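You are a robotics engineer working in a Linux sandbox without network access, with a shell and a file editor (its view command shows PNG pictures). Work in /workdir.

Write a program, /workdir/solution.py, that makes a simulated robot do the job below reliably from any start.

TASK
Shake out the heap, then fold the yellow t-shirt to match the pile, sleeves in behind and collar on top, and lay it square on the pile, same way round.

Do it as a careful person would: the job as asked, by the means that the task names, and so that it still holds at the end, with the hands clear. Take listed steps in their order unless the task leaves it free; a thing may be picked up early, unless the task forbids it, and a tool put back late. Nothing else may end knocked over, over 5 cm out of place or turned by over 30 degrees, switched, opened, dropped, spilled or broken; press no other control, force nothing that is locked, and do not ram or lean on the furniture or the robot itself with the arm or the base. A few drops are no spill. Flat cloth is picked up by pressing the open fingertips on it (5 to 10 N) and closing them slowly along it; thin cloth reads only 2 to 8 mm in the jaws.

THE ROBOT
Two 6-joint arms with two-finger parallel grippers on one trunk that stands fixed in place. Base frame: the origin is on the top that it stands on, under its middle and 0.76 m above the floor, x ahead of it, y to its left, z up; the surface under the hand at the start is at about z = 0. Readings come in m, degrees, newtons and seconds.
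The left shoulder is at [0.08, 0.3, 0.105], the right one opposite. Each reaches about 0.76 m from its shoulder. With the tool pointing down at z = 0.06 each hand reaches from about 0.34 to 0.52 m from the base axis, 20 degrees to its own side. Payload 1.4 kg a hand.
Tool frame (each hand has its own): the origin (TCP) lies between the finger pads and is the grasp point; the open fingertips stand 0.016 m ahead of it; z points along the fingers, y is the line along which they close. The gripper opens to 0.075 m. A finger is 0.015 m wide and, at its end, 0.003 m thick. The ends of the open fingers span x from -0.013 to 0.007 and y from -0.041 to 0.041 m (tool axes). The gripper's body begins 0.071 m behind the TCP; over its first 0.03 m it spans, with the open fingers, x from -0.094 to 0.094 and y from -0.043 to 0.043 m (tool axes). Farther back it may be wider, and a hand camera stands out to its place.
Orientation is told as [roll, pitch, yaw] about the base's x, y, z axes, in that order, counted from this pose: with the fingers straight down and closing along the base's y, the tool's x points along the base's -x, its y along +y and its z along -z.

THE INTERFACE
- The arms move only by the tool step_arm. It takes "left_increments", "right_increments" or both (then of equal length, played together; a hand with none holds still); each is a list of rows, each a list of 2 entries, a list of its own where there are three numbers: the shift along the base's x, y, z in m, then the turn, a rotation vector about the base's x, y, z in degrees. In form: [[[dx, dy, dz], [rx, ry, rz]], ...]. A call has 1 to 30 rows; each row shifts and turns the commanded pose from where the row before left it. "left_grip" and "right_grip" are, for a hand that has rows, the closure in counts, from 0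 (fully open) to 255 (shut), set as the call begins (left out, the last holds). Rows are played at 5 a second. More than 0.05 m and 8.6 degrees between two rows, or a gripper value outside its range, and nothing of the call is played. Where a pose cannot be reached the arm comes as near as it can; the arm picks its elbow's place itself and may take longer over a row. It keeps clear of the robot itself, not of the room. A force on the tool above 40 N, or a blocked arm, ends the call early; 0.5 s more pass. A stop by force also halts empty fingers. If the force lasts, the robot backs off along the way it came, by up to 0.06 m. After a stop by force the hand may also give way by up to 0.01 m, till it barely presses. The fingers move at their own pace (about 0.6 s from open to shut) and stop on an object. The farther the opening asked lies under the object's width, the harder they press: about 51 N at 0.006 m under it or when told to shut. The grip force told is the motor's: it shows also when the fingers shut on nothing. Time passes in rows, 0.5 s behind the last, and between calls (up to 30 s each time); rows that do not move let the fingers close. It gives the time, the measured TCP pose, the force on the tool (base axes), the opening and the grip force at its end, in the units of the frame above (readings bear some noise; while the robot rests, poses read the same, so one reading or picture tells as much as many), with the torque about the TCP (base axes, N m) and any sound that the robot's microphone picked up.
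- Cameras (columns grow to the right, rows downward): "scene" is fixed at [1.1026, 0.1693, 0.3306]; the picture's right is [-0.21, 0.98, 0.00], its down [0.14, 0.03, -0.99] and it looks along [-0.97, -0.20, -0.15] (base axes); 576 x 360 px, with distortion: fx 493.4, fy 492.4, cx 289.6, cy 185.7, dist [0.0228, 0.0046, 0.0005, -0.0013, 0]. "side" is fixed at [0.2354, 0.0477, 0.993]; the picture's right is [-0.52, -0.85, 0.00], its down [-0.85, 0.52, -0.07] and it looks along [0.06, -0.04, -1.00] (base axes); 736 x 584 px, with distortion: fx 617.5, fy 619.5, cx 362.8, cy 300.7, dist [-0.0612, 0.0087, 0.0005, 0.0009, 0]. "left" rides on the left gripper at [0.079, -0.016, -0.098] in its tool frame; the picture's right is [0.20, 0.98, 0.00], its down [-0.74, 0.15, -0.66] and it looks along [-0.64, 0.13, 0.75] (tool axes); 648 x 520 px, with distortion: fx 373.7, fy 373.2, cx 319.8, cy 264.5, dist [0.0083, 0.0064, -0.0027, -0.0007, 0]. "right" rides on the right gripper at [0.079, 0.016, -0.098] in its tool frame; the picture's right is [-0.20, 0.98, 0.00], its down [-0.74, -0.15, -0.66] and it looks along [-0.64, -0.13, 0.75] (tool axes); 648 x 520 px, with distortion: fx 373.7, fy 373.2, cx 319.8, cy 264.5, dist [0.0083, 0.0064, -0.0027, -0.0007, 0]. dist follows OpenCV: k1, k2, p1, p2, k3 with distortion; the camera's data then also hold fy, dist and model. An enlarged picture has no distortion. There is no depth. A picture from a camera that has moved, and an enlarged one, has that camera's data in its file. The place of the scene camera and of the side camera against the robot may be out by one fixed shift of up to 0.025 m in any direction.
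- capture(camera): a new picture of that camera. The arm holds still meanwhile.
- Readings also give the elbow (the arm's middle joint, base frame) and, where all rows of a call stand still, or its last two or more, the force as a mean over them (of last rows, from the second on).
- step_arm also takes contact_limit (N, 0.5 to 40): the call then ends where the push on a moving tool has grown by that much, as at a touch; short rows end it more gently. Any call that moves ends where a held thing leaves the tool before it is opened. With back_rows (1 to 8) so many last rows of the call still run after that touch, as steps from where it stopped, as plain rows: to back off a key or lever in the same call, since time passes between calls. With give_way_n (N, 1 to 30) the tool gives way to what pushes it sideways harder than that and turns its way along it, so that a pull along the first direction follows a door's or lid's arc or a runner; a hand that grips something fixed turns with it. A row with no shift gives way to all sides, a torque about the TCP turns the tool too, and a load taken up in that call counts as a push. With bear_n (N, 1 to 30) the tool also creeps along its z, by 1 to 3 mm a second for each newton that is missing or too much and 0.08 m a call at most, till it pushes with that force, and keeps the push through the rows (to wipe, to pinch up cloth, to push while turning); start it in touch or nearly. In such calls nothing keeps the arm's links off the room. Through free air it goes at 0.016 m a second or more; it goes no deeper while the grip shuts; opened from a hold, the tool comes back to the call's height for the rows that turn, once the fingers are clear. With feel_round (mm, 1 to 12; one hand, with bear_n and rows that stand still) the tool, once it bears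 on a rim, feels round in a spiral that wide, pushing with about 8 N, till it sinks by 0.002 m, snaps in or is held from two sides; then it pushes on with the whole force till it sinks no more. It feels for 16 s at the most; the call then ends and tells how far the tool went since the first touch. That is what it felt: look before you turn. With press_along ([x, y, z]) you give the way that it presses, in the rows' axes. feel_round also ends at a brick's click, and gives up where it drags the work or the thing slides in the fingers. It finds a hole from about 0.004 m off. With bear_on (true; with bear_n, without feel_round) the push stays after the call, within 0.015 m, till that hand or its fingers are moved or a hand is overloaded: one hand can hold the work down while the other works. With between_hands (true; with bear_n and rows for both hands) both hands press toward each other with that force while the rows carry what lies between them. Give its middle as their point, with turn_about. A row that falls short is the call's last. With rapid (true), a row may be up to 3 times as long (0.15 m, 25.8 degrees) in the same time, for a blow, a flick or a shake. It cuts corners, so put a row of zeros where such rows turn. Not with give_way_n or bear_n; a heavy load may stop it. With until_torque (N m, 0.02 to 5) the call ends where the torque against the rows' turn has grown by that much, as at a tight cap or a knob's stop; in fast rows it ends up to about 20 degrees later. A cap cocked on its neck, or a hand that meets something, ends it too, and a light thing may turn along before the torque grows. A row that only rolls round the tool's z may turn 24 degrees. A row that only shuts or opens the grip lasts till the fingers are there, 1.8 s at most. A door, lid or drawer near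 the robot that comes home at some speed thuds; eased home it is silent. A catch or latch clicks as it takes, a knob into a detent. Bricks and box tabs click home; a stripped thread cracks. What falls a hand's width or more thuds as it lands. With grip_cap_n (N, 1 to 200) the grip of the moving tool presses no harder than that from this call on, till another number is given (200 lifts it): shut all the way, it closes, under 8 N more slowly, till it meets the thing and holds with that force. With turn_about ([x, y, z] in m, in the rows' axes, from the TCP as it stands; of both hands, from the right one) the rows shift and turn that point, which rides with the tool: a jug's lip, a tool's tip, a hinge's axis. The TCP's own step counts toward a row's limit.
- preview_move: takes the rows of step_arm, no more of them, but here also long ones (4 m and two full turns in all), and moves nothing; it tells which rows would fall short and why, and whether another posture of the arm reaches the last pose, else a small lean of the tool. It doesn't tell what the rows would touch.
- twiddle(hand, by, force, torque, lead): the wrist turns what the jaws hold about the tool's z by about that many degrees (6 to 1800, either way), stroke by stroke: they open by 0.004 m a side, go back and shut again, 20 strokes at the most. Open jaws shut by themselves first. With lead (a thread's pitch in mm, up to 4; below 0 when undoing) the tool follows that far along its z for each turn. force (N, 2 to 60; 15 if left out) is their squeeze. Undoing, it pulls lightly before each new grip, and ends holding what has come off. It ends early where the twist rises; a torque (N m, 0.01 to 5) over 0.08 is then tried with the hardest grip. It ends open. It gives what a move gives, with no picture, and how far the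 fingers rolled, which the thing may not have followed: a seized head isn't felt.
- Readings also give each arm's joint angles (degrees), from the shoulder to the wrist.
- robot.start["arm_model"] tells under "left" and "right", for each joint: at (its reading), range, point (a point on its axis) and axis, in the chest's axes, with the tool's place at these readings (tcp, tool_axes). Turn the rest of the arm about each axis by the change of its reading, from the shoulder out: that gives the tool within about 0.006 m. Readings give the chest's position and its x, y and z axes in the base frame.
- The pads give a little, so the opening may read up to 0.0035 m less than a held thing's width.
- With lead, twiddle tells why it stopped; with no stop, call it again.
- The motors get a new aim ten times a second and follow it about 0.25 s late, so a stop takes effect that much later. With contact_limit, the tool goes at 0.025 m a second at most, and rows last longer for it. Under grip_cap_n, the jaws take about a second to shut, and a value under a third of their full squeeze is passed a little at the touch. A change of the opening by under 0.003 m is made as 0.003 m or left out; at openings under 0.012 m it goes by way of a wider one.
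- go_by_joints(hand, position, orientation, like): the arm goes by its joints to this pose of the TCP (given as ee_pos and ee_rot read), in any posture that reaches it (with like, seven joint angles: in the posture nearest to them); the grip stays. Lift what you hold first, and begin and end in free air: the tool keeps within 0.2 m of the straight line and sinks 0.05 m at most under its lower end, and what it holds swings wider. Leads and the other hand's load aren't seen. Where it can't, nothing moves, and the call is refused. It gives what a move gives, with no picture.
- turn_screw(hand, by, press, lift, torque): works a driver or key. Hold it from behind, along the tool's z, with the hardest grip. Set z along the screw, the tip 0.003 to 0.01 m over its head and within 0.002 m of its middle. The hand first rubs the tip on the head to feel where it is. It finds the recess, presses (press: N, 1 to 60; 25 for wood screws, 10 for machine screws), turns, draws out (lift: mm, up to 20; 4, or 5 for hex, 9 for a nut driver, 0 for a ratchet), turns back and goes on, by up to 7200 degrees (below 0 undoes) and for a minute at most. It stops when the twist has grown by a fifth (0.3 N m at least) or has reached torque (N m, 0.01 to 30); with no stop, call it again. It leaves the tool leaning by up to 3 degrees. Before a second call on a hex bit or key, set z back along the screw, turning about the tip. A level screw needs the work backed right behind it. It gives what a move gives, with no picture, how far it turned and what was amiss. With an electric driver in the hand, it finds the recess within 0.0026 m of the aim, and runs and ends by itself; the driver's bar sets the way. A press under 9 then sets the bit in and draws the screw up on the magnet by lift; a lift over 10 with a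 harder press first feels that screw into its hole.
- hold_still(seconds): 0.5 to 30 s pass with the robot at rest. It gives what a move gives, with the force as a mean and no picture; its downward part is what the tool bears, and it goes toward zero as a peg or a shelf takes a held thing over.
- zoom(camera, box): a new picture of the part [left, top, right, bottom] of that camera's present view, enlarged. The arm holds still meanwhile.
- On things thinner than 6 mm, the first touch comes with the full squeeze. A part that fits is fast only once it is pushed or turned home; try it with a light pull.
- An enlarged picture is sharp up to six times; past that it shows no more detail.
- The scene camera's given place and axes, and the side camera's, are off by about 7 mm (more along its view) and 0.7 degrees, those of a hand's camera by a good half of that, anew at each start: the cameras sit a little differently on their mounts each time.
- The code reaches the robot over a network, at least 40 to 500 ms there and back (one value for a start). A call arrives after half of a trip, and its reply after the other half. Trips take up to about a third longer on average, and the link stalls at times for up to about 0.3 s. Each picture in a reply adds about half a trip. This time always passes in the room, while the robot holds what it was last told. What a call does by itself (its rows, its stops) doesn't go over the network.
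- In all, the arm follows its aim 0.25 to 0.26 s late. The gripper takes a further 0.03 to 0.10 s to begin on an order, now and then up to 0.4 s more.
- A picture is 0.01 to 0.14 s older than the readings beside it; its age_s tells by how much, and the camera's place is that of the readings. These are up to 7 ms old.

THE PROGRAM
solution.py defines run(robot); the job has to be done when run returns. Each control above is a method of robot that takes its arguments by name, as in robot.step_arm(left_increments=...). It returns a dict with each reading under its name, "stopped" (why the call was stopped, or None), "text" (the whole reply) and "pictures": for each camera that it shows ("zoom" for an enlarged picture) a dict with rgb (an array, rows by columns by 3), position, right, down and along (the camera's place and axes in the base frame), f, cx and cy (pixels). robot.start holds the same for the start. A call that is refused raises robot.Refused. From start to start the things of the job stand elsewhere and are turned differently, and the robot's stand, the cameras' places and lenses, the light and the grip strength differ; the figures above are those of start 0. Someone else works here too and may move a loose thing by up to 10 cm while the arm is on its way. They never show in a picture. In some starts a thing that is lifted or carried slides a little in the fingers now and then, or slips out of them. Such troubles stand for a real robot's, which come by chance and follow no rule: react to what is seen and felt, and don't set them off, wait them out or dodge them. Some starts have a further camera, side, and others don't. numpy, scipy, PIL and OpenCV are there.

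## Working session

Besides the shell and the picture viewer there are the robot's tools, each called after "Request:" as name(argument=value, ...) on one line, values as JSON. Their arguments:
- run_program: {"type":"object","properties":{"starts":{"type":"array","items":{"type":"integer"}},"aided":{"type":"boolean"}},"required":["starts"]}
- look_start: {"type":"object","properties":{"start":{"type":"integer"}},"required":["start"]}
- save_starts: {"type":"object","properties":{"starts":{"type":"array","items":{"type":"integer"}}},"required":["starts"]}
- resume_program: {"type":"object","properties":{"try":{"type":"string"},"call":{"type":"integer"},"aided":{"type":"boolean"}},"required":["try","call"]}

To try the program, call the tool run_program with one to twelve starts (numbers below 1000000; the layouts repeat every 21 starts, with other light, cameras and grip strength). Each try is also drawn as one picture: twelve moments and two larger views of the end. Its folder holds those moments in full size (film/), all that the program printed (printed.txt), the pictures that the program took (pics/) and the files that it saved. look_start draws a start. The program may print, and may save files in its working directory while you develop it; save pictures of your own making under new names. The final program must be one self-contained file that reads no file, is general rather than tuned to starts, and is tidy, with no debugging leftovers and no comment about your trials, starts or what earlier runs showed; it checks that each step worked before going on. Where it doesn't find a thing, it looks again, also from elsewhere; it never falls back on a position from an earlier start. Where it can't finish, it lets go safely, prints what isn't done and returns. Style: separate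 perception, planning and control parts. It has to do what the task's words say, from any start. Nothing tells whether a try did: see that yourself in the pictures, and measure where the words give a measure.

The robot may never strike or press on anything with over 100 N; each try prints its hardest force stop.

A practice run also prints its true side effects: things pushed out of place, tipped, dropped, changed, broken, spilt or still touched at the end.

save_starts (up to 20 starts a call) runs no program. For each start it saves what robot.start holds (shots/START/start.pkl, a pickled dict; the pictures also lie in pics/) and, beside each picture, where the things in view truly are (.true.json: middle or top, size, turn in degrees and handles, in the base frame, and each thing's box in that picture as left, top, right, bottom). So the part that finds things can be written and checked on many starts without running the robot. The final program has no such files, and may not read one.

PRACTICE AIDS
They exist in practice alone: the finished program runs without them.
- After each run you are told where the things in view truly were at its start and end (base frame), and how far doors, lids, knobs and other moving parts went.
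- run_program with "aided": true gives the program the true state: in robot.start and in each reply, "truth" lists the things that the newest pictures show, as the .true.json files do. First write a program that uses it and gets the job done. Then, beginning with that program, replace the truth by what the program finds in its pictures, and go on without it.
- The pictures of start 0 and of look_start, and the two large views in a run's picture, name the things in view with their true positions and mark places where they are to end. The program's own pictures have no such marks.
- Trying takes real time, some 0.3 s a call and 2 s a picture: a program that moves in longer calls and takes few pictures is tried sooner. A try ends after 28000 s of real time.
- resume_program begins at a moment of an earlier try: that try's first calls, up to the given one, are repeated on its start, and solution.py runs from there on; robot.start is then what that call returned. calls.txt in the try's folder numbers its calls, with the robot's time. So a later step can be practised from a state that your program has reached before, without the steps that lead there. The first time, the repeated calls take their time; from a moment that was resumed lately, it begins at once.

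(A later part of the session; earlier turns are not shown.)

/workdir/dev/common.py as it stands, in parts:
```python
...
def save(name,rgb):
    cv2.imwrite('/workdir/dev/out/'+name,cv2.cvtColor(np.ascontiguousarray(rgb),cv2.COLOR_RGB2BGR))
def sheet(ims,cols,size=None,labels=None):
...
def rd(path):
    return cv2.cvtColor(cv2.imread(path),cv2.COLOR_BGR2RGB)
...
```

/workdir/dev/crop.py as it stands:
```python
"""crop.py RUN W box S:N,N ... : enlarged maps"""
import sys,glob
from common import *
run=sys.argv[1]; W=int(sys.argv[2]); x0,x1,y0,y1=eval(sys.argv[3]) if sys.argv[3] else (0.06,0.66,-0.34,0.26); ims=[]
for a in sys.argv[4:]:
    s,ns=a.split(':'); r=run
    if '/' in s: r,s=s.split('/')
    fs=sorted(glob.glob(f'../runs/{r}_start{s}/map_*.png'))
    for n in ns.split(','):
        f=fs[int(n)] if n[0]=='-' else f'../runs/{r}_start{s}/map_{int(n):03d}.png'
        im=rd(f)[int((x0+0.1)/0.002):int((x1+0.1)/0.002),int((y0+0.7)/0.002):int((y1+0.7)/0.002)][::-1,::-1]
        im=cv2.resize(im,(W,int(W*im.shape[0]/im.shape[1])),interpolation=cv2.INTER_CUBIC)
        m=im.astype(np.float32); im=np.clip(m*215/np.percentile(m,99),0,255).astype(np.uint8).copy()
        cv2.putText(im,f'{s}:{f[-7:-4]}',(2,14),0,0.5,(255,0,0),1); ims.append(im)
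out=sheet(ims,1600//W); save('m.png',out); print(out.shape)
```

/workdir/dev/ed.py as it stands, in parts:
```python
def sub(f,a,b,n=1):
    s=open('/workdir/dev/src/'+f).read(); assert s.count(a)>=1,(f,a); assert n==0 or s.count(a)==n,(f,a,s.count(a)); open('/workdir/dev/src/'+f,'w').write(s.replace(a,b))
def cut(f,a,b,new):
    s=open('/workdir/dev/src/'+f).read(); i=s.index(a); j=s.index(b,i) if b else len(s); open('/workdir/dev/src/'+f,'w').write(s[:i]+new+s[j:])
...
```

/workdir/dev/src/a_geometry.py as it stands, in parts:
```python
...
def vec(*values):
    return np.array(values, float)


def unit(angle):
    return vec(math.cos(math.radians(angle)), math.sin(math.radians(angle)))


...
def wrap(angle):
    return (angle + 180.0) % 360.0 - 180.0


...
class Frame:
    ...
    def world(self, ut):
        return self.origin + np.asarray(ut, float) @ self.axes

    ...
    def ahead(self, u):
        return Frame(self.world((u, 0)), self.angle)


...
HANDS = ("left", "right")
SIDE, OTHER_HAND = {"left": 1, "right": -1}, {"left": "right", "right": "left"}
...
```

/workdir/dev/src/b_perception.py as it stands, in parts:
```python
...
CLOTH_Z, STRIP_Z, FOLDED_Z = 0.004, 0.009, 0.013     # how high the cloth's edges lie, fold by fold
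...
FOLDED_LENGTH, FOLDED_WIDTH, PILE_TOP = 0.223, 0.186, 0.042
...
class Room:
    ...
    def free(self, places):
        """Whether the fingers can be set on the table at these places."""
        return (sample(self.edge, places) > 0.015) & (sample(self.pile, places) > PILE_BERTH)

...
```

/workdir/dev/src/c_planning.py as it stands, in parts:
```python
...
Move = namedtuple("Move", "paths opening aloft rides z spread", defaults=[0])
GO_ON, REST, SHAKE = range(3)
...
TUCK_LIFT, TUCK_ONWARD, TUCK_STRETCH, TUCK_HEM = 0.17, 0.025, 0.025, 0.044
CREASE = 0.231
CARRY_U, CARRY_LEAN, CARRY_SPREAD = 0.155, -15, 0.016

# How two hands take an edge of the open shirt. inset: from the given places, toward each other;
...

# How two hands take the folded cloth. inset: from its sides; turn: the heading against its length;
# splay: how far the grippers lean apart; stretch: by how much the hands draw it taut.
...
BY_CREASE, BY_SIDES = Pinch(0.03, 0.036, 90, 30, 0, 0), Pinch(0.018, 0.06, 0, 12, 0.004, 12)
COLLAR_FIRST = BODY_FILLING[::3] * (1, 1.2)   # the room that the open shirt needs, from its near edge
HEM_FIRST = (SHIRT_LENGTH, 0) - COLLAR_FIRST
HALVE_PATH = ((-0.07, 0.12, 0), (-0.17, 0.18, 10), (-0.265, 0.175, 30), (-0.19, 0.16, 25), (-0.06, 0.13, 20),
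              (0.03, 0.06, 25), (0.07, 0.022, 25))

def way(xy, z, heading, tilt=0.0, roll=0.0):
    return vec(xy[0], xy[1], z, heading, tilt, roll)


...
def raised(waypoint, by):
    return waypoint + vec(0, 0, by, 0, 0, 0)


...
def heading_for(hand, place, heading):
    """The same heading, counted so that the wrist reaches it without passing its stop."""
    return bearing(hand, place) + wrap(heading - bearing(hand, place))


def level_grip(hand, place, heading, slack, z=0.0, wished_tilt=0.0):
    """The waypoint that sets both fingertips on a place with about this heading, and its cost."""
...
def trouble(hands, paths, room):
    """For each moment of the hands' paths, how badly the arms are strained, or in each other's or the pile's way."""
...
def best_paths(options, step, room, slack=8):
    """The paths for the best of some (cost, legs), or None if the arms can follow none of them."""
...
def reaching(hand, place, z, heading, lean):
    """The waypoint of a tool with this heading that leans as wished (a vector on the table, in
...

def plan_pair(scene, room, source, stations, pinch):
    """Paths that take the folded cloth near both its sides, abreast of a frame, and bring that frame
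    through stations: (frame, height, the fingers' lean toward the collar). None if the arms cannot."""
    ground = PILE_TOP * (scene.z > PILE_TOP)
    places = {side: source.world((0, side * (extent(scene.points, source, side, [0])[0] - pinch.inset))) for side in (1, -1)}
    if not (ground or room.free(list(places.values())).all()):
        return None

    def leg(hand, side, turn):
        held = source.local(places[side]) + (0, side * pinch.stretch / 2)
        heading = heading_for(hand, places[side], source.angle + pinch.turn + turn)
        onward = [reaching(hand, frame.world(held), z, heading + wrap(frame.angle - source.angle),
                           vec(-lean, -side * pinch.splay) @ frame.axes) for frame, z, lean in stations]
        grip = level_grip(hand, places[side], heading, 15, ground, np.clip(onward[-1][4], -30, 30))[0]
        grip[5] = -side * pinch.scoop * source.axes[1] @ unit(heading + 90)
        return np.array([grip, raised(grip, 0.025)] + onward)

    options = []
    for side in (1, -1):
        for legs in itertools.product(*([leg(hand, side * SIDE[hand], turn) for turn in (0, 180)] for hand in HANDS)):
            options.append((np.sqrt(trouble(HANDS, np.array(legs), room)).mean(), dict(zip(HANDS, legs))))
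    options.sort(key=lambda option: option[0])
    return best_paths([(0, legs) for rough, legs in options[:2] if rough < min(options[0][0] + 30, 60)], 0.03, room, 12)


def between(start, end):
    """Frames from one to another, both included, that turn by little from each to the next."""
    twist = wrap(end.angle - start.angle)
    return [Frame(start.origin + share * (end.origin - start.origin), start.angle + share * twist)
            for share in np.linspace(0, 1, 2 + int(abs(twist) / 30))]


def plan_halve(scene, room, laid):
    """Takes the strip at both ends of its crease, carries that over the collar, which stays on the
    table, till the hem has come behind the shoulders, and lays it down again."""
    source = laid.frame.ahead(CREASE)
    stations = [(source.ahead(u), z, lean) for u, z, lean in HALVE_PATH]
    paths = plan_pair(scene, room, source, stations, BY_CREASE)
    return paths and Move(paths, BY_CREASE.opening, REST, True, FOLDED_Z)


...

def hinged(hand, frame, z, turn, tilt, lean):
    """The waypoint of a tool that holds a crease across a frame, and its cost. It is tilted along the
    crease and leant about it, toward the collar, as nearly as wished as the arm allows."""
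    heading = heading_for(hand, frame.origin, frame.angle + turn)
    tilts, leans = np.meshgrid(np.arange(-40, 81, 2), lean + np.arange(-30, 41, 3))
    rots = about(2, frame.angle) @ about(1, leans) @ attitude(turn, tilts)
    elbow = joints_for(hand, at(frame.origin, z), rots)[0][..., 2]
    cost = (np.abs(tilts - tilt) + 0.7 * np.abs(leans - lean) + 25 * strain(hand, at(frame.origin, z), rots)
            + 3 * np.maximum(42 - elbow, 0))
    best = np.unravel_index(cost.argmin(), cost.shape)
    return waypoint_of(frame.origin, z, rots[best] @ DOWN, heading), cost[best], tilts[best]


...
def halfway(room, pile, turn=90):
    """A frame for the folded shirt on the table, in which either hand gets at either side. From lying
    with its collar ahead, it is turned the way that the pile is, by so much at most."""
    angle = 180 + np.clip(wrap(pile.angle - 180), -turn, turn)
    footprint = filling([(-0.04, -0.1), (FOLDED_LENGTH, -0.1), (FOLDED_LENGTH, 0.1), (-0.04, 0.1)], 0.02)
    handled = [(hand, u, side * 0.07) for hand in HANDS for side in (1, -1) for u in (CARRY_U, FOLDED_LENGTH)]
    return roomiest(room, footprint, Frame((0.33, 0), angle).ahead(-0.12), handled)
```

View /workdir/dev/out/m.png

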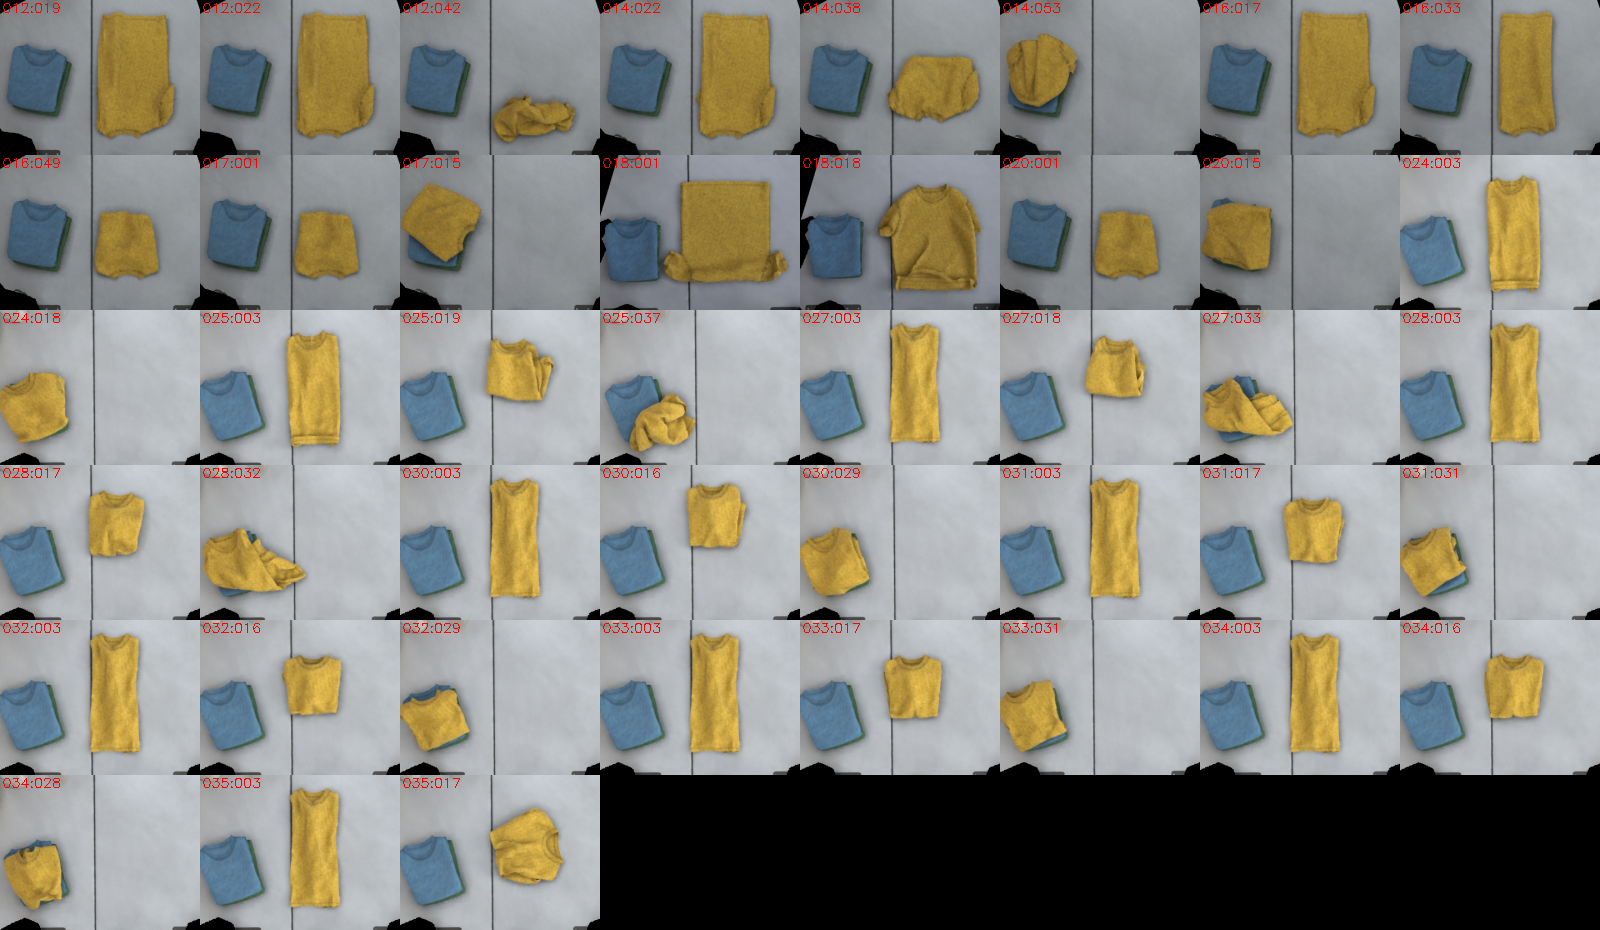

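```bash
cd /workdir/dev; cat sc.py; sed -n '/MOVE halve/,/untidiness/p' ../runs/036_start2/log.txt | cut -c1-230 | head -32; ls ../runs/036_start2/pics | head -40 | tr '\n' ' '
```

```text
"""sc.py RUN starts N [size]: the last N scene pictures of each start, cut round the shirt"""
import sys,glob
from common import *
n=int(sys.argv[3]); S=int(sys.argv[4]) if len(sys.argv)>4 else 200; W=1600//n; ims=[]
for s in sys.argv[2].split(','):
    fs=sorted(glob.glob(f'../runs/{sys.argv[1]}_start{s}/pics/*scene.png'))[-n:]
    for f in fs:
        im=rd(f); log=np.log(im.astype(np.float32)+6); ye=((log[...,1]-log[...,2]>0.58)&(log[...,0]-log[...,1]<0.4)&(log[...,0]>log[...,1])).astype(np.uint8)
        k,lab,st,ce=cv2.connectedComponentsWithStats(ye); c=ce[1+st[1:,4].argmax()] if k>1 else (288,180)
        c=np.clip(c,S/2,np.array(im.shape[1::-1])-S/2)
        im=cv2.resize(cv2.getRectSubPix(im,(S,S),(float(c[0]),float(c[1]))),(W,W),interpolation=cv2.INTER_CUBIC); m=im.astype(np.float32); im=np.clip(m*235/np.percentile(m,99),0,255).astype(np.uint8).copy(); cv2.putText(im,s+':'+f.split('/')[-1][:3],(2,14),0,0.5,(255,0,0),1); ims.append(im)
save('m.png',sheet(ims,n))
    MOVE halve   cpu 1.7 {'l': [[0.36,0.03,0.0,-101.51,29.87,0.0],[0.29,0.04,0.02,-113.44,34.45,24.1]],'r': [[0.33,-0.08,0.0,78.52,41.6,-0.02],[0.27,-0.07,0.02,90.44,41.67,-25.97]]}
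[72] hover   t=130.1 w=1479 |l14 [0.356,0.023,0.055] [0,-33,-101] F[4,-1,2] g0.036 |r14 [0.334,-0.082,0.052] [0,-46,78] F[1,0,1] g0.036  
[73] pic left
    offset_seen [[-0.004,-0.006],0.002]
[74] pic right
    offset_seen [[-0.004,0.002],0.0026]
[75] pinch   t=131.4 w=1488 |l1 [0.352,0.021,0.014] [0,-30,-102] F[1,0,2] g0.036 |r1 [0.33,-0.08,0.013] [0,-41,78] F[-4,-3,0] g0.036  
[76] pinch   t=132.9 w=1509 |l4 [0.353,0.019,0.012] [0,-30,-102] F[2,0,8] g0.0357 |r4 [0.336,-0.075,0.011] [-1,-42,80] F[0,-1,4] g0.036  
[77] pinch   t=134.8 w=1539 |l4 [0.359,0.015,0.012] [2,-31,-102] F[-1,1,6] g0.0024 |r4 [0.341,-0.069,0.011] [-3,-44,81] F[0,-1,6] g0.0034  
[78] carry   t=137.4 w=1575 |l9 [0.509,-0.011,0.166] [26,-41,-111] F[9,-3,3] g0.0024 |r9 [0.485,-0.123,0.167] [-5,-36,80] F[-4,0,-2] g0.0034  
[79] carry   t=138.5 w=1590 |l2 [0.519,-0.012,0.187] [30,-42,-113] F[-9,3,-5] g0.0024 |r2 [0.498,-0.114,0.184] [-8,-38,82] F[-9,-1,-5] g0.0034  
[80] pic scene
    ALOFT ([[0.449, -0.035, 0.007], [0.482, -0.119, 0.017], [0.514, -0.097, 0.021], [0.507, -0.01, 0.044]], [0.589, -0.065, 0.002])
[81] carry   t=142.9 w=1651 |l18 [0.289,0.033,0.031] [25,-34,-114] F[4,-2,-1] g0.0024 |r18 [0.263,-0.065,0.028] [-26,-41,90] F[3,4,0] g0.0034  
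[82] pic scene
[83] release t=145.2 w=1679 |l6 [0.288,0.033,0.137] [24,-35,-114] F[0,0,-2] g0.0262 |r6 [0.263,-0.066,0.135] [-26,-42,90] F[-1,0,-4] g0.0262  
[84] park    t=148.4 w=1683 |l12 [0.356,0.296,0.341] [-7,55,131] F[1,-1,1] g0.0 |r12 [0.355,-0.294,0.341] [7,55,-131] F[0,-2,3] g0.0  
[85] pic side
    LOOK 85 views 1 area 0.0414 centre [0.38, -0.041] shift [-0.016, -0.005] TRUTH c [0.375, -0.031, 0.021] top 0.058 open 0.29 neck [0.498, -0.04, 0.002] own [[0.419, -0.026, 0.001], [0.418, -0.105, 0.015], [0.423, -0.078, 0.032]
    find_pile [([0.443,0.251],170.0),1.0,0.0015,True]
    find_package [([0.486,-0.071],167.2),0.2303,0.2077,0.0068,0.0061,False]
    untidiness 1.2
000_left.json 000_left.png 000_right.json 000_right.png 000_scene.json 000_scene.png 000_side.json 000_side.png 002_side.json 002_side.png 003_left.json 003_left.png 004_right.json 004_right.png 007_right.json 007_right.png 016_scene.json 016_scene.png 020_side.json 020_side.png 022_left.json 022_left.png 023_right.json 023_right.png 033_scene.json 033_scene.png 036_scene.json 036_scene.png 039_side.json 039_side.png 042_left.json 042_left.png 043_right.json 043_right.png 053_scene.json 053_scene.png 056_scene.json 056_scene.png 060_side.json 060_side.png 
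```

```bash
cd /workdir/dev; cat > hv.py <<'E'
"""hv.py RUN starts regex [S]: scene pictures taken during the first move that matches"""
import sys,glob,re
from common import *
S=int(sys.argv[4]) if len(sys.argv)>4 else 150; ims=[]; W=266
for s in sys.argv[2].split(','):
    d=f'../runs/{sys.argv[1]}_start{s}'; fs=sorted(glob.glob(d+'/pics/*scene.png'))[1:]; k=0; on=False; got=[]
    for l in open(d+'/log.txt'):
        if 'MOVE' in l:
            if got: break
            on=bool(re.search(sys.argv[3],l))
        if 'pic scene' in l:
            if on: got.append(fs[k])
            k+=1
    for f in got:
        im=rd(f); log=np.log(im.astype(np.float32)+6); ye=((log[...,1]-log[...,2]>0.58)&(log[...,0]-log[...,1]<0.4)&(log[...,0]>log[...,1])).astype(np.uint8)
        n,lab,st,ce=cv2.connectedComponentsWithStats(ye); c=ce[1+st[1:,4].argmax()] if n>1 else (288,180)
        c=np.clip(c,S/2,np.array(im.shape[1::-1])-S/2)
        im=cv2.resize(cv2.getRectSubPix(im,(S,S),(float(c[0]),float(c[1]))),(W,W),interpolation=cv2.INTER_CUBIC); m=im.astype(np.float32); im=np.clip(m*235/np.percentile(m,99),0,255).astype(np.uint8).copy(); cv2.putText(im,s+':'+f.split('/')[-1][:3],(2,14),0,0.5,(255,0,0),1); ims.append(im)
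save('m.png',sheet(ims,6))
E
python3 hv.py 036 2,4,5,29,13,35 halve 190; for s in 2 4 5 29 13 35 3 12 37; do sed -n '/MOVE halve/,/LOOK/p' ../runs/036_start$s/log.txt | grep -m1 LOOK | sed 's/.*TRUTH//'; done
```

```text
 c [0.375, -0.031, 0.021] top 0.058 open 0.29 neck [0.498, -0.04, 0.002] own [[0.419, -0.026, 0.001], [0.418, -0.105, 0.015], [0.423, -0.078, 0.032], [0.423, 0.022, 0.022]]
 c [0.45, 0.016, 0.021] top 0.055 open 0.29 neck [0.577, 0.028, 0.003] own [[0.438, -0.03, 0.002], [0.458, -0.037, 0.001], [0.482, -0.006, 0.018], [0.495, 0.062, 0.001]]
 c [0.459, -0.03, 0.016] top 0.038 open 0.29 neck [0.571, 0.0, 0.007] own [[0.504, 0.017, 0.001], [0.497, -0.113, 0.002], [0.523, -0.026, 0.01], [0.49, 0.012, 0.024]]
 c [0.357, -0.011, 0.015] top 0.043 open 0.31 neck [0.477, -0.014, 0.005] own [[0.339, 0.11, 0.041], [0.425, -0.093, 0.014], [0.443, -0.045, 0.001], [0.405, 0.006, 0.008]]
 c [0.409, -0.091, 0.015] top 0.043 open 0.34 neck [0.518, -0.162, 0.003] own [[0.501, -0.061, 0.004], [0.406, -0.18, 0.003], [0.436, -0.144, 0.006], [0.451, -0.124, 0.001]]
 c [0.454, 0.065, 0.014] top 0.038 open 0.31 neck [0.573, 0.034, 0.002] own [[0.529, 0.116, 0.003], [0.508, -0.019, 0.004], [0.518, 0.054, 0.009], [0.503, 0.087, 0.023]]
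 c [0.41, -0.056, 0.015] top 0.045 open 0.35 neck [0.511, -0.13, 0.003] own [[0.497, 0.015, 0.003], [0.444, -0.154, 0.006], [0.452, -0.125, 0.006], [0.483, -0.049, 0.002]]
 c [0.393, -0.152, 0.021] top 0.061 open 0.25 neck [0.464, -0.216, 0.002] own [[0.394, -0.048, 0.021], [0.407, -0.236, 0.008], [0.402, -0.185, 0.023], [0.432, -0.173, 0.035]]
 c [0.444, -0.059, 0.018] top 0.05 open 0.33 neck [0.582, -0.047, 0.004] own [[0.506, 0.005, 0.001], [0.49, -0.106, 0.002], [0.475, -0.103, 0.018], [0.476, -0.077, 0.009]]
```

View /workdir/dev/out/m.png

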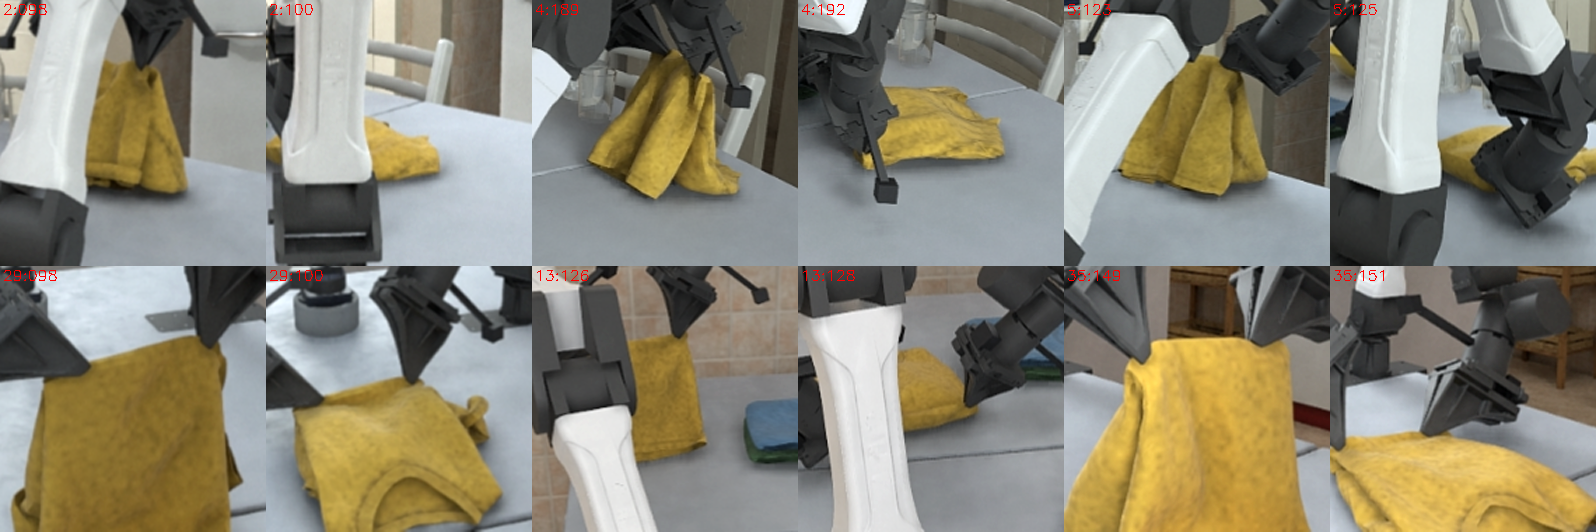

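```bash
cd /workdir/dev; python3 hv.py 036 12,35 'carry|lift' 200; cp out/m.png out/a.png; python3 crop.py 036 266 "(0.12,0.56,-0.56,-0.04)" 12:107,128; cp out/m.png out/b.png; python3 crop.py 036 266 "(0.46,0.9,-0.26,0.26)" 35:129,146; python3 - <<'E'
from common import *
a,b,c=rd('out/a.png'),rd('out/b.png'),rd('out/m.png')
H=max(b.shape[0],c.shape[0]); row=np.zeros((H,a.shape[1],3),np.uint8); row[:b.shape[0],:532]=b[:,:532]; row[:c.shape[0],532:1064]=c[:,:532]
save('m.png',np.vstack([a,row]))
E
sed -n '/MOVE carry/,/untidiness/p' ../runs/036_start12/log.txt | cut -c1-210 | grep -v 'pic ' | head -16;  sed -n '/MOVE lift/,/untidiness/p' ../runs/036_start35/log.txt | cut -c1-200 | grep -v 'pic ' | head -16; grep find_pile ../runs/036_start{12,35}/log.txt
```

```text
(225, 1596, 3)
(224, 1596, 3)
    MOVE carry   cpu 3.2 {'l': [[0.31,-0.18,0.0,-53.42,40.25,11.83],[0.29,-0.32,0.06,-125.16,41.57,39.63]],'r': [[0.4,-0.06,0.0,-19.7,27.51,-11.61],[0.44,-0.36,0.06,-109.85,-4.12,10.19]]}
[112] hover   t=212.5 w=2281 |l10 [0.315,-0.173,0.05] [11,-58,-54] F[-1,5,1] g0.0603 |r10 [0.407,-0.064,0.051] [-4,-26,-22] F[1,0,3] g0.0607  
    offset_seen [[0.0,0.008],0.0029]
    offset_seen [[-0.01,0.014],0.0021]
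[115] pinch   t=214.5 w=2312 |l3 [0.313,-0.17,0.021] [12,-41,-54] F[-2,8,0] g0.0603 |r3 [0.393,-0.047,0.013] [-12,-27,-19] F[-2,-4,-1] g0.0607  
[116] pinch   t=216.0 w=2338 |l4 [0.315,-0.172,0.019] [12,-42,-53] F[-1,1,3] g0.0603 |r4 [0.394,-0.046,0.012] [-11,-28,-20] F[2,3,6] g0.0603  
[117] pinch   t=218.1 w=2383 |l4 [0.323,-0.177,0.022] [12,-45,-53] F[0,-1,5] g0.007 |r4 [0.399,-0.041,0.006] [-10,-28,-20] F[0,2,5] g0.0019  
[118] carry   t=225.0 w=2574 |l30 [0.264,-0.378,0.191] [57,-62,-137] F[0,1,0] g0.0063 |r30 [0.398,-0.414,0.199] [25,7,-97] F[5,-2,4] g0.0019  
[119] carry   t=226.1 w=2598 |l2 [0.257,-0.399,0.191] [65,-60,-148] F[-2,8,-2] g0.0063 |r2 [0.39,-0.452,0.197] [27,8,-104] F[4,-4,5] g0.0019  
[120] carry   t=227.1 w=2616 |l1 [0.258,-0.417,0.223] [75,-62,-160] F[-4,12,-3] g0.0063 |r1 [0.394,-0.452,0.212] [29,9,-107] F[-1,1,-2] g0.0019  
    ALOFT ([[0.395, -0.441, 0.21], [0.216, -0.409, 0.108], [0.252, -0.445, 0.135], [0.369, -0.413, 0.052]], [0.211, -0.443, 0.072])
[122] carry   t=230.2 w=2679 |l10 [0.294,-0.311,0.085] [42,-43,-127] F[-4,9,-2] g0.0063 |r10 [0.429,-0.345,0.068] [11,4,-110] F[2,0,1] g0.0019  
[124] release t=232.4 w=2715 |l6 [0.278,-0.302,0.191] [37,-42,-126] F[2,-4,1] g0.0422 |r6 [0.443,-0.35,0.177] [13,4,-111] F[-5,2,-3] g0.0418  
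[125] park    t=237.2 w=2724 |l20 [0.359,0.293,0.335] [-9,56,130] F[1,0,1] g0.0 |r20 [0.355,-0.297,0.338] [7,56,-131] F[1,-3,5] g0.0  
    LOOK 128 views 3 area 0.0307 centre [0.304, -0.371] shift [-0.016, 0.005] TRUTH c [0.307, -0.377, 0.061] top 0.1 open 0.25 neck [0.222, -0.45, 0.036] own [[0.449, -0.354, 0.03], [0.227, -0.383, 0.043], [0.2
    find_package [([0.268,-0.477],67.1),0.2139,0.2279,0.0107,0.0128,False]
    MOVE lift   cpu 0.3 {'l': [[0.35,0.08,0.0,80.38,-1.97,-12.04],[0.76,0.09,0.06,1.75,67.35,-13.98]]}
[130] hover   t=242.0 w=2701 |l7 [0.354,0.073,0.053] [-13,3,80] F[2,0,2] g0.0604 |r7 [0.355,-0.293,0.34] [7,56,-131] F[0,-2,1] g0.0604  
    offset_seen [[0.01,0.002],0.0018]
[132] pinch   t=243.3 w=2709 |l1 [0.361,0.077,0.014] [-12,2,80] F[-4,3,0] g0.0604  
[133] pinch   t=244.8 w=2728 |l4 [0.362,0.077,0.009] [-12,2,80] F[1,0,5] g0.0604  
[134] pinch   t=246.4 w=2746 |l4 [0.362,0.076,0.009] [-12,2,80] F[0,-1,7] g0.0604  
[135] pinch   t=247.9 w=2773 |l4 [0.371,0.07,0.006] [-14,3,80] F[-1,1,5] g0.004  
[136] carry   t=254.6 w=2863 |l30 [0.734,-0.079,0.265] [-103,-15,78] F[-14,7,-2] g0.004  
[137] carry   t=255.5 w=2873 |l1 [0.738,-0.084,0.27] [-104,-14,76] F[-1,0,1] g0.0039 ## ['left hand out of reach, approached as far as the arm can: row 1 (row 1: the arm is stretched; short by 0.006 m
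    ALOFT ([[0.714, -0.052, 0.055], [0.726, -0.071, 0.054], [0.709, -0.157, 0.033], [0.723, -0.015, 0.06]], [0.8, -0.115, 0.064])
[139] carry   t=260.7 w=2947 |l21 [0.77,0.092,0.082] [-20,-68,6] F[7,-1,1] g0.0039  
[140] carry   t=262.6 w=2981 |l6 [0.778,0.091,0.071] [-15,-68,3] F[-2,1,1] g0.0039  
[142] release t=265.0 w=3023 |l6 [0.776,0.096,0.159] [-15,-76,4] F[-5,1,-3] g0.0419  
[143] park    t=267.8 w=3028 |l10 [0.355,0.299,0.348] [-8,55,131] F[2,3,3] g0.0 |r10 [0.354,-0.293,0.339] [7,56,-132] F[0,2,-2] g0.0  
    LOOK 146 views 3 area 0.0316 centre [0.757, -0.001] shift [-0.015, -0.006] TRUTH c [0.766, 0.008, 0.061] top 0.096 open 0.25 neck [0.791, -0.094, 0.049] own [[0.711, -0.044, 0.043], [0.706, -0.058
    find_package [([0.722,-0.105],72.4),0.2861,0.1392,0.0085,0.012,False]
../runs/036_start12/log.txt:    find_pile [([0.297,-0.47],76.5),0.5625,0.0012,True]
../runs/036_start12/log.txt:    find_pile [([0.32,-0.486],73.3),1.0,0.0042,True]
../runs/036_start35/log.txt:    find_pile [([0.723,-0.118],78.7),0.7578,0.0017,True]
```

View /workdir/dev/out/m.png

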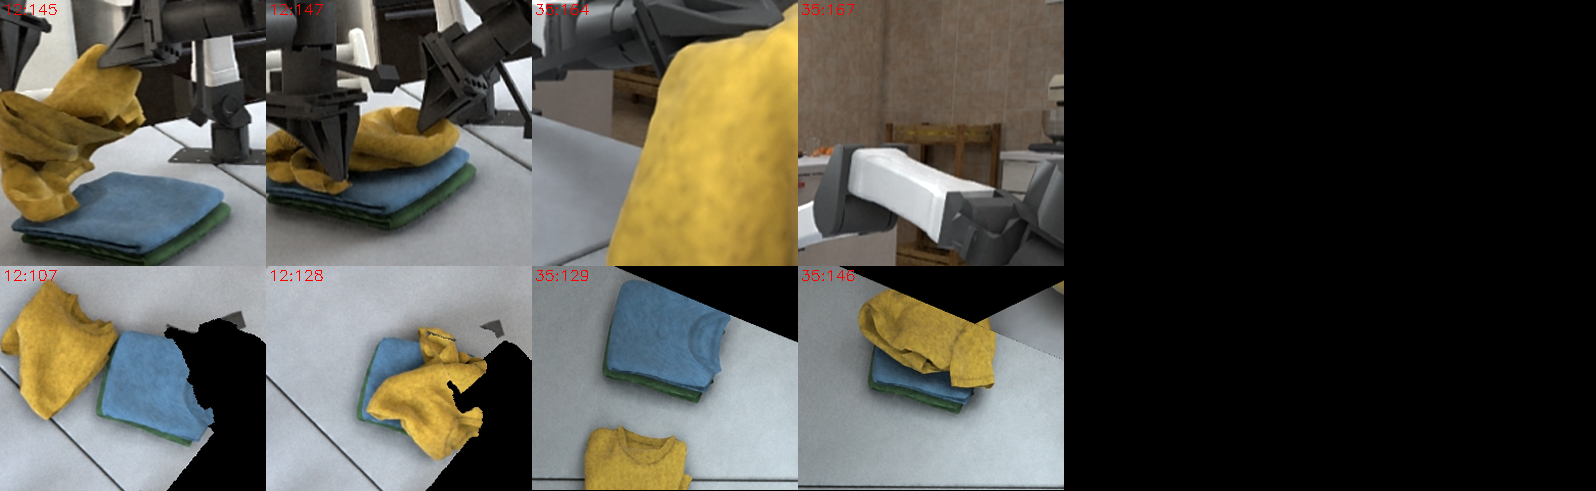

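```bash
cd /workdir/dev; for r in 024 025 027 028 030 031 032 033 034 035; do f=../runs/${r}_start47/log.txt; echo "== $r"; grep -E '^\[[0-9]+\] pinch' $f | awk '{o=""; for(i=1;i<=NF;i++){ if($i ~ /^g[0-9]/) o=o" "$i; if($i ~ /^\|/) p[$i ~ /l/]=$(i+1)" "$(i+2)}; if (o ~ /g0.00/) print prev" ->"o, p[1], p[0]; prev=o}'; grep -E 'LOOK' $f | tail -n +2 | sed 's/.*area \([0-9.]*\).*TRUTH/  \1/' | cut -c1-170; done; for s in 2 4 5 29 13 35 3 12 37 0; do echo "$s: $(sed -n '/MOVE halve/,/LOOK/p' ../runs/036_start$s/log.txt | grep -m1 carry | grep -oE 'g0[.0-9]+' | tr '\n' ' ') tucks: $(sed -n '/MOVE tuck/,/LOOK/p' ../runs/036_start$s/log.txt | grep carry | head -2| grep -oE 'g0[.0-9]+' | tr '\n' ' ')"; done
```

```text
== 024
 g0.04 g0.0398 -> g0.004 g0.0035 [0.334,0.061,0.01] [-2,28,87] [0.34,-0.048,0.013] [-3,-45,95]
  0.0458 c [0.29, 0.29, 0.055] top 0.08 open 0.33 neck [0.383, 0.351, 0.045] own [[0.309, 0.4, 0.053], [0.357, 0.241, 0.043], [0.41, 0.258, 0.043], [0.343, 0.301, 0.053]]
== 025
 g0.034 g0.034 -> g0.0062 g0.0025 [0.512,0.069,0.008] [-1,-12,2] [0.516,-0.037,0.015] [2,-44,11]
 g0.034 g0.034 -> g0.0018 g0.0068 [0.464,-0.102,0.015] [2,-38,-93] [0.345,-0.039,0.012] [5,7,-80]
  0.0402 c [0.409, 0.003, 0.017] top 0.045 open 0.29 neck [0.522, 0.025, 0.003] own [[0.493, 0.071, 0.002], [0.473, -0.115, 0.019], [0.345, -0.082, 0.014], [0.385, 0.059,
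  0.0293 c [0.233, 0.206, 0.046] top 0.123 open 0.21 neck [0.216, 0.295, 0.043] own [[0.342, 0.185, 0.002], [0.341, 0.152, 0.035], [0.243, 0.289, 0.044], [0.257, 0.098, 0
== 027
 g0.03 g0.03 -> g0.004 g0.0024 [0.543,0.056,0.01] [-1,-20,-6] [0.537,-0.048,0.015] [1,-44,12]
 g0.034 g0.034 -> g0.0067 g0.0049 [0.498,0.035,0.016] [-1,-45,-22] [0.469,-0.052,0.005] [2,-3,-18]
  0.0355 c [0.411, 0.002, 0.021] top 0.054 open 0.26 neck [0.531, -0.003, 0.002] own [[0.408, 0.007, 0.004], [0.399, -0.038, 0.001], [0.354, -0.074, 0.018], [0.384, 0.038
  0.0418 c [0.272, 0.256, 0.053] top 0.091 open 0.3 neck [0.368, 0.355, 0.045] own [[0.307, 0.175, 0.011], [0.276, 0.15, 0.002], [0.251, 0.223, 0.056], [0.257, 0.345, 0.0
== 028
 g0.036 g0.036 -> g0.0036 g0.0019 [0.362,0.05,0.008] [-2,34,78] [0.364,-0.037,0.009] [2,41,-79]
 g0.034 g0.034 -> g0.0055 g0.0043 [0.491,0.052,0.013] [-1,-35,-10] [0.466,-0.066,0.005] [1,-4,-9]
  0.0380 c [0.417, 0.0, 0.022] top 0.058 open 0.27 neck [0.532, -0.006, 0.002] own [[0.433, 0.036, 0.006], [0.397, -0.05, 0.001], [0.448, 0.0, 0.01], [0.477, -0.03, 0.02]
  0.0515 c [0.277, 0.252, 0.051] top 0.095 open 0.36 neck [0.392, 0.33, 0.043] own [[0.338, 0.182, 0.004], [0.25, 0.049, 0.002], [0.282, 0.221, 0.06], [0.294, 0.315, 0.05
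== 030
 g0.0359 g0.036 -> g0.0019 g0.0038 [0.367,0.051,0.008] [-2,41,78] [0.369,-0.039,0.011] [-2,-41,92]
 g0.0602 g0.0604 -> g0.0038 g0.0065 [0.487,0.067,0.011] [-14,-10,1] [0.485,-0.076,0.01] [15,-10,0]
  0.0399 c [0.448, 0.004, 0.019] top 0.054 open 0.28 neck [0.562, 0.007, 0.002] own [[0.461, 0.011, 0.004], [0.492, -0.066, 0.001], [0.481, 0.024, 0.018], [0.506, -0.016,
  0.0417 c [0.279, 0.279, 0.061] top 0.093 open 0.29 neck [0.388, 0.336, 0.044] own [[0.296, 0.208, 0.048], [0.376, 0.248, 0.046], [0.302, 0.256, 0.055], [0.223, 0.339, 0
== 031
 g0.0359 g0.036 -> g0.0019 g0.0031 [0.366,0.05,0.009] [-2,41,78] [0.37,-0.036,0.012] [-2,-40,91]
 g0.0602 g0.0602 -> g0.005 g0.0048 [0.398,0.066,0.01] [-15,-9,-1] [0.39,-0.055,0.008] [15,-3,-2]
  0.0406 c [0.398, 0.008, 0.02] top 0.053 open 0.29 neck [0.512, 0.006, 0.003] own [[0.404, 0.024, 0.001], [0.451, -0.064, 0.001], [0.444, 0.035, 0.014], [0.47, -0.006, 0
  0.0350 c [0.295, 0.298, 0.061] top 0.094 open 0.25 neck [0.384, 0.338, 0.044] own [[0.304, 0.324, 0.043], [0.391, 0.245, 0.043], [0.322, 0.347, 0.06], [0.359, 0.318, 0.
== 032
 g0.036 g0.036 -> g0.0034 g0.0031 [0.379,0.051,0.008] [-2,37,86] [0.381,-0.033,0.008] [2,40,-84]
 g0.0602 g0.0602 -> g0.0056 g0.0042 [0.41,0.07,0.009] [-15,-4,0] [0.411,-0.055,0.013] [14,-23,-1]
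  0.0366 c [0.401, 0.011, 0.019] top 0.055 open 0.26 neck [0.5, 0.008, 0.002] own [[0.444, 0.045, 0.002], [0.445, -0.016, 0.001], [0.436, 0.013, 0.025], [0.454, -0.016, 0
  0.0332 c [0.285, 0.289, 0.06] top 0.089 open 0.24 neck [0.349, 0.313, 0.043] own [[0.293, 0.366, 0.046], [0.302, 0.249, 0.043], [0.32, 0.302, 0.066], [0.345, 0.286, 0.0
== 033
 g0.036 g0.0358 -> g0.0032 g0.0018 [0.364,0.048,0.008] [-2,33,84] [0.364,-0.038,0.01] [2,42,-84]
 g0.0602 g0.0604 -> g0.004 g0.0053 [0.36,0.069,0.007] [-15,-4,2] [0.362,-0.048,0.011] [15,-20,1]
  0.0393 c [0.391, 0.007, 0.019] top 0.053 open 0.28 neck [0.5, 0.011, 0.002] own [[0.427, 0.051, 0.001], [0.422, -0.027, 0.002], [0.435, 0.023, 0.017], [0.451, -0.018, 0
  0.0391 c [0.297, 0.297, 0.058] top 0.085 open 0.29 neck [0.392, 0.339, 0.045] own [[0.33, 0.368, 0.043], [0.397, 0.23, 0.041], [0.341, 0.33, 0.06], [0.355, 0.298, 0.076
== 034
 g0.036 g0.0358 -> g0.0031 g0.0019 [0.364,0.05,0.008] [-2,33,85] [0.365,-0.039,0.011] [2,42,-84]
 g0.0602 -> g0.0064 [0.313,-0.006,0.01] [15,0,-90] [0.365,-0.039,0.011] [2,42,-84]
  0.0403 c [0.393, 0.005, 0.019] top 0.054 open 0.29 neck [0.503, 0.004, 0.002] own [[0.433, 0.041, 0.004], [0.424, -0.023, 0.001], [0.436, 0.018, 0.017], [0.448, -0.026,
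  0.0335 c [0.272, 0.289, 0.063] top 0.098 open 0.24 neck [0.375, 0.31, 0.056] own [[0.317, 0.332, 0.051], [0.301, 0.282, 0.043], [0.318, 0.318, 0.067], [0.346, 0.28, 0.0
== 035
 g0.036 g0.036 -> g0.0019 g0.0032 [0.362,0.048,0.008] [-2,37,83] [0.367,-0.04,0.012] [-2,-43,92]
  0.0504 c [0.37, -0.029, 0.017] top 0.053 open 0.34 neck [0.38, -0.151, 0.002] own [[0.458, -0.044, 0.002], [0.271, -0.084, 0.002], [0.365, -0.069, 0.006], [0.436, -0.08
2: g0.0024 g0.0034  tucks: g0.002 g0.0048 g0.002 g0.0034 
4: g0.0018 g0.0027  tucks: g0.0027 g0.0018 g0.0036 g0.0027 
5: g0.0024 g0.0026  tucks: g0.002 g0.0034 g0.0029 g0.0024 
29: g0.0022 g0.0025  tucks: g0.0025 g0.0034 g0.0034 g0.0031 
13: g0.0024 g0.0031  tucks: g0.0031 g0.0031 g0.0019 g0.0027 
35: g0.0019 g0.0023  tucks: g0.0048 g0.0025 g0.0024 g0.0024 
3: g0.0021 g0.0025  tucks: g0.0034 g0.0027 g0.003 g0.0032 
12: g0.0 g0.0041  tucks: g0.003 g0.0022 g0.0022 g0.0026 
37: g0.0021 g0.0019  tucks: g0.0032 g0.0061 g0.0029 g0.0036 
0:  tucks: g0.0029 g0.0018 g0.0018 g0.0026 
```

```bash
cd /workdir/dev; cp -r src src_036; cat ed.py; cat exps/r2.py | head -30; python3 - <<'E'
from ed import *
sub(C,'''CREASE = 0.231
CARRY_U, CARRY_LEAN, CARRY_SPREAD = 0.155, -15, 0.016
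''','''CREASE, CREASE_HALF, SPLAY = 0.235, 0.045, 30
BITE, BITE_INSET, BITE_SCOOP, BITE_LEAN = 0.06, 0.02, 12, 20
HANG = 0.205
LANDING = ((-0.03, HANG + 0.03, 5), (-0.015, HANG - 0.005, 10), (0.06, HANG - 0.045, 15), (0.14, 0.085, 25), (0.185, 0.04, 25),
           (0.202, 0.022, 25))
''')
cut(C,'# How two hands take the folded cloth.','COLLAR_FIRST =','')
cut(C,'HALVE_PATH =','def way(','\n\n')
cut(C,'def plan_pair(','def between(','')
cut(C,'def plan_halve(','def hinged(','''def plan_fold(scene, room, source, scoop, goal, floor):
    """Takes the shirt at two places of its crease, abreast of a frame, lifts it till both halves hang,
    and draws it down, ends first, so that it comes to lie at the goal with the collar on top. scoop: how
    far the fingers lean to get under a crease that is there already; floor: the height it is laid on."""
    ground = PILE_TOP * (scene.z > PILE_TOP)
    places = {side: source.world((0, side * CREASE_HALF)) for side in (1, -1)}
    if not (ground or room.free(list(places.values())).all()):
        return None
    stations = [(source.ahead(-0.05), ground + 0.11, 0)]
    stations += [(frame, max(floor, ground) + LANDING[0][1], 5) for frame in between(source.ahead(-0.1), goal.ahead(LANDING[0][0]))]
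    stations += [(goal.ahead(u), floor + z, lean) for u, z, lean in LANDING[1:]]

    def leg(hand, side, turn):
        heading = heading_for(hand, places[side], source.angle + turn)
        onward = [reaching(hand, frame.world((0, side * CREASE_HALF)), z, heading + wrap(frame.angle - source.angle),
                           vec(-lean, -side * SPLAY) @ frame.axes) for frame, z, lean in stations]
        grip = level_grip(hand, places[side], heading, 15, ground, np.clip(onward[0][4], -30, 30))[0]
        grip[5] = -scoop * source.axes[0] @ unit(heading + 90)
        return np.array([grip, raised(grip, 0.025)] + onward)

    options = []
    for side in (1, -1):
        for legs in itertools.product(*([leg(hand, side * SIDE[hand], turn) for turn in (90, -90)] for hand in HANDS)):
            options.append((np.sqrt(trouble(HANDS, np.array(legs), room)).mean(), dict(zip(HANDS, legs))))
    options.sort(key=lambda option: option[0])
    paths = best_paths([(0, legs) for rough, legs in options[:3] if rough < min(options[0][0] + 30, 60)], 0.03, room, 12)
    return paths and Move(paths, BITE, REST, True, floor + FOLDED_Z)


''')
sub(C,'for u in (CARRY_U, FOLDED_LENGTH)]','for u in (0.1, FOLDED_LENGTH)]')
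sub(C,'side * 0.07) for hand in HANDS for side','side * CREASE_HALF) for hand in HANDS for side')
E
grep -n "BITE, BITE_INSET" src/c_planning.py; cat build.py | head -30
```

```text
def sub(f,a,b,n=1):
    s=open('/workdir/dev/src/'+f).read(); assert s.count(a)>=1,(f,a); assert n==0 or s.count(a)==n,(f,a,s.count(a)); open('/workdir/dev/src/'+f,'w').write(s.replace(a,b))
def cut(f,a,b,new):
    s=open('/workdir/dev/src/'+f).read(); i=s.index(a); j=s.index(b,i) if b else len(s); open('/workdir/dev/src/'+f,'w').write(s[:i]+new+s[j:])
G,P,C,D,J,Z='a_geometry.py','b_perception.py','c_planning.py','d_control.py','e_job.py','z_hooks.py'
def begin(robot,z=CLOTH_Z,shift=(0,0)):
    job=Job(robot); job.eyes.shift=vec(*shift); job.scene=job.eyes.look(z,survey=True); return job
def _run(robot):
    job=begin(robot,STRIP_Z,shift=(0.002,0.007))
    laid=find_laid(job.scene,find_collar(job.scene))
    job.perform(plan_halve(job.scene,job.room,laid,Frame((0.38,-0.14),100)))
    find_package(job.scene,100)
21:BITE, BITE_INSET, BITE_SCOOP, BITE_LEAN = 0.06, 0.02, 12, 20
"""build.py [variants.py] [exps/x.py]: dev build with hooks; build.py final: clean build"""
import sys,glob,numpy as np
from common import load
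src=''.join(open(f).read() for f in sorted(glob.glob('/workdir/dev/src/[a-e]_*.py')))
if sys.argv[1:]!=['final']:
    V={}; extra=''
    for a in sys.argv[1:]:
        if a.startswith('exps/'): extra+=open(a).read(); continue
        g={}; exec(open(a).read(),g)
        for s,v in g['V'].items():
            st=load(s); V[str(st['left_ee_pos'])+str(st['right_ee_pos'])+str(np.round(st['pictures']['scene']['position'],4).tolist())]=v
        assert len(V)==len(g['V'])
    src+=open('/workdir/dev/src/z_hooks.py').read()+'VARIANTS=%r\n'%V+extra
open('/workdir/solution.py','w').write(src)
```

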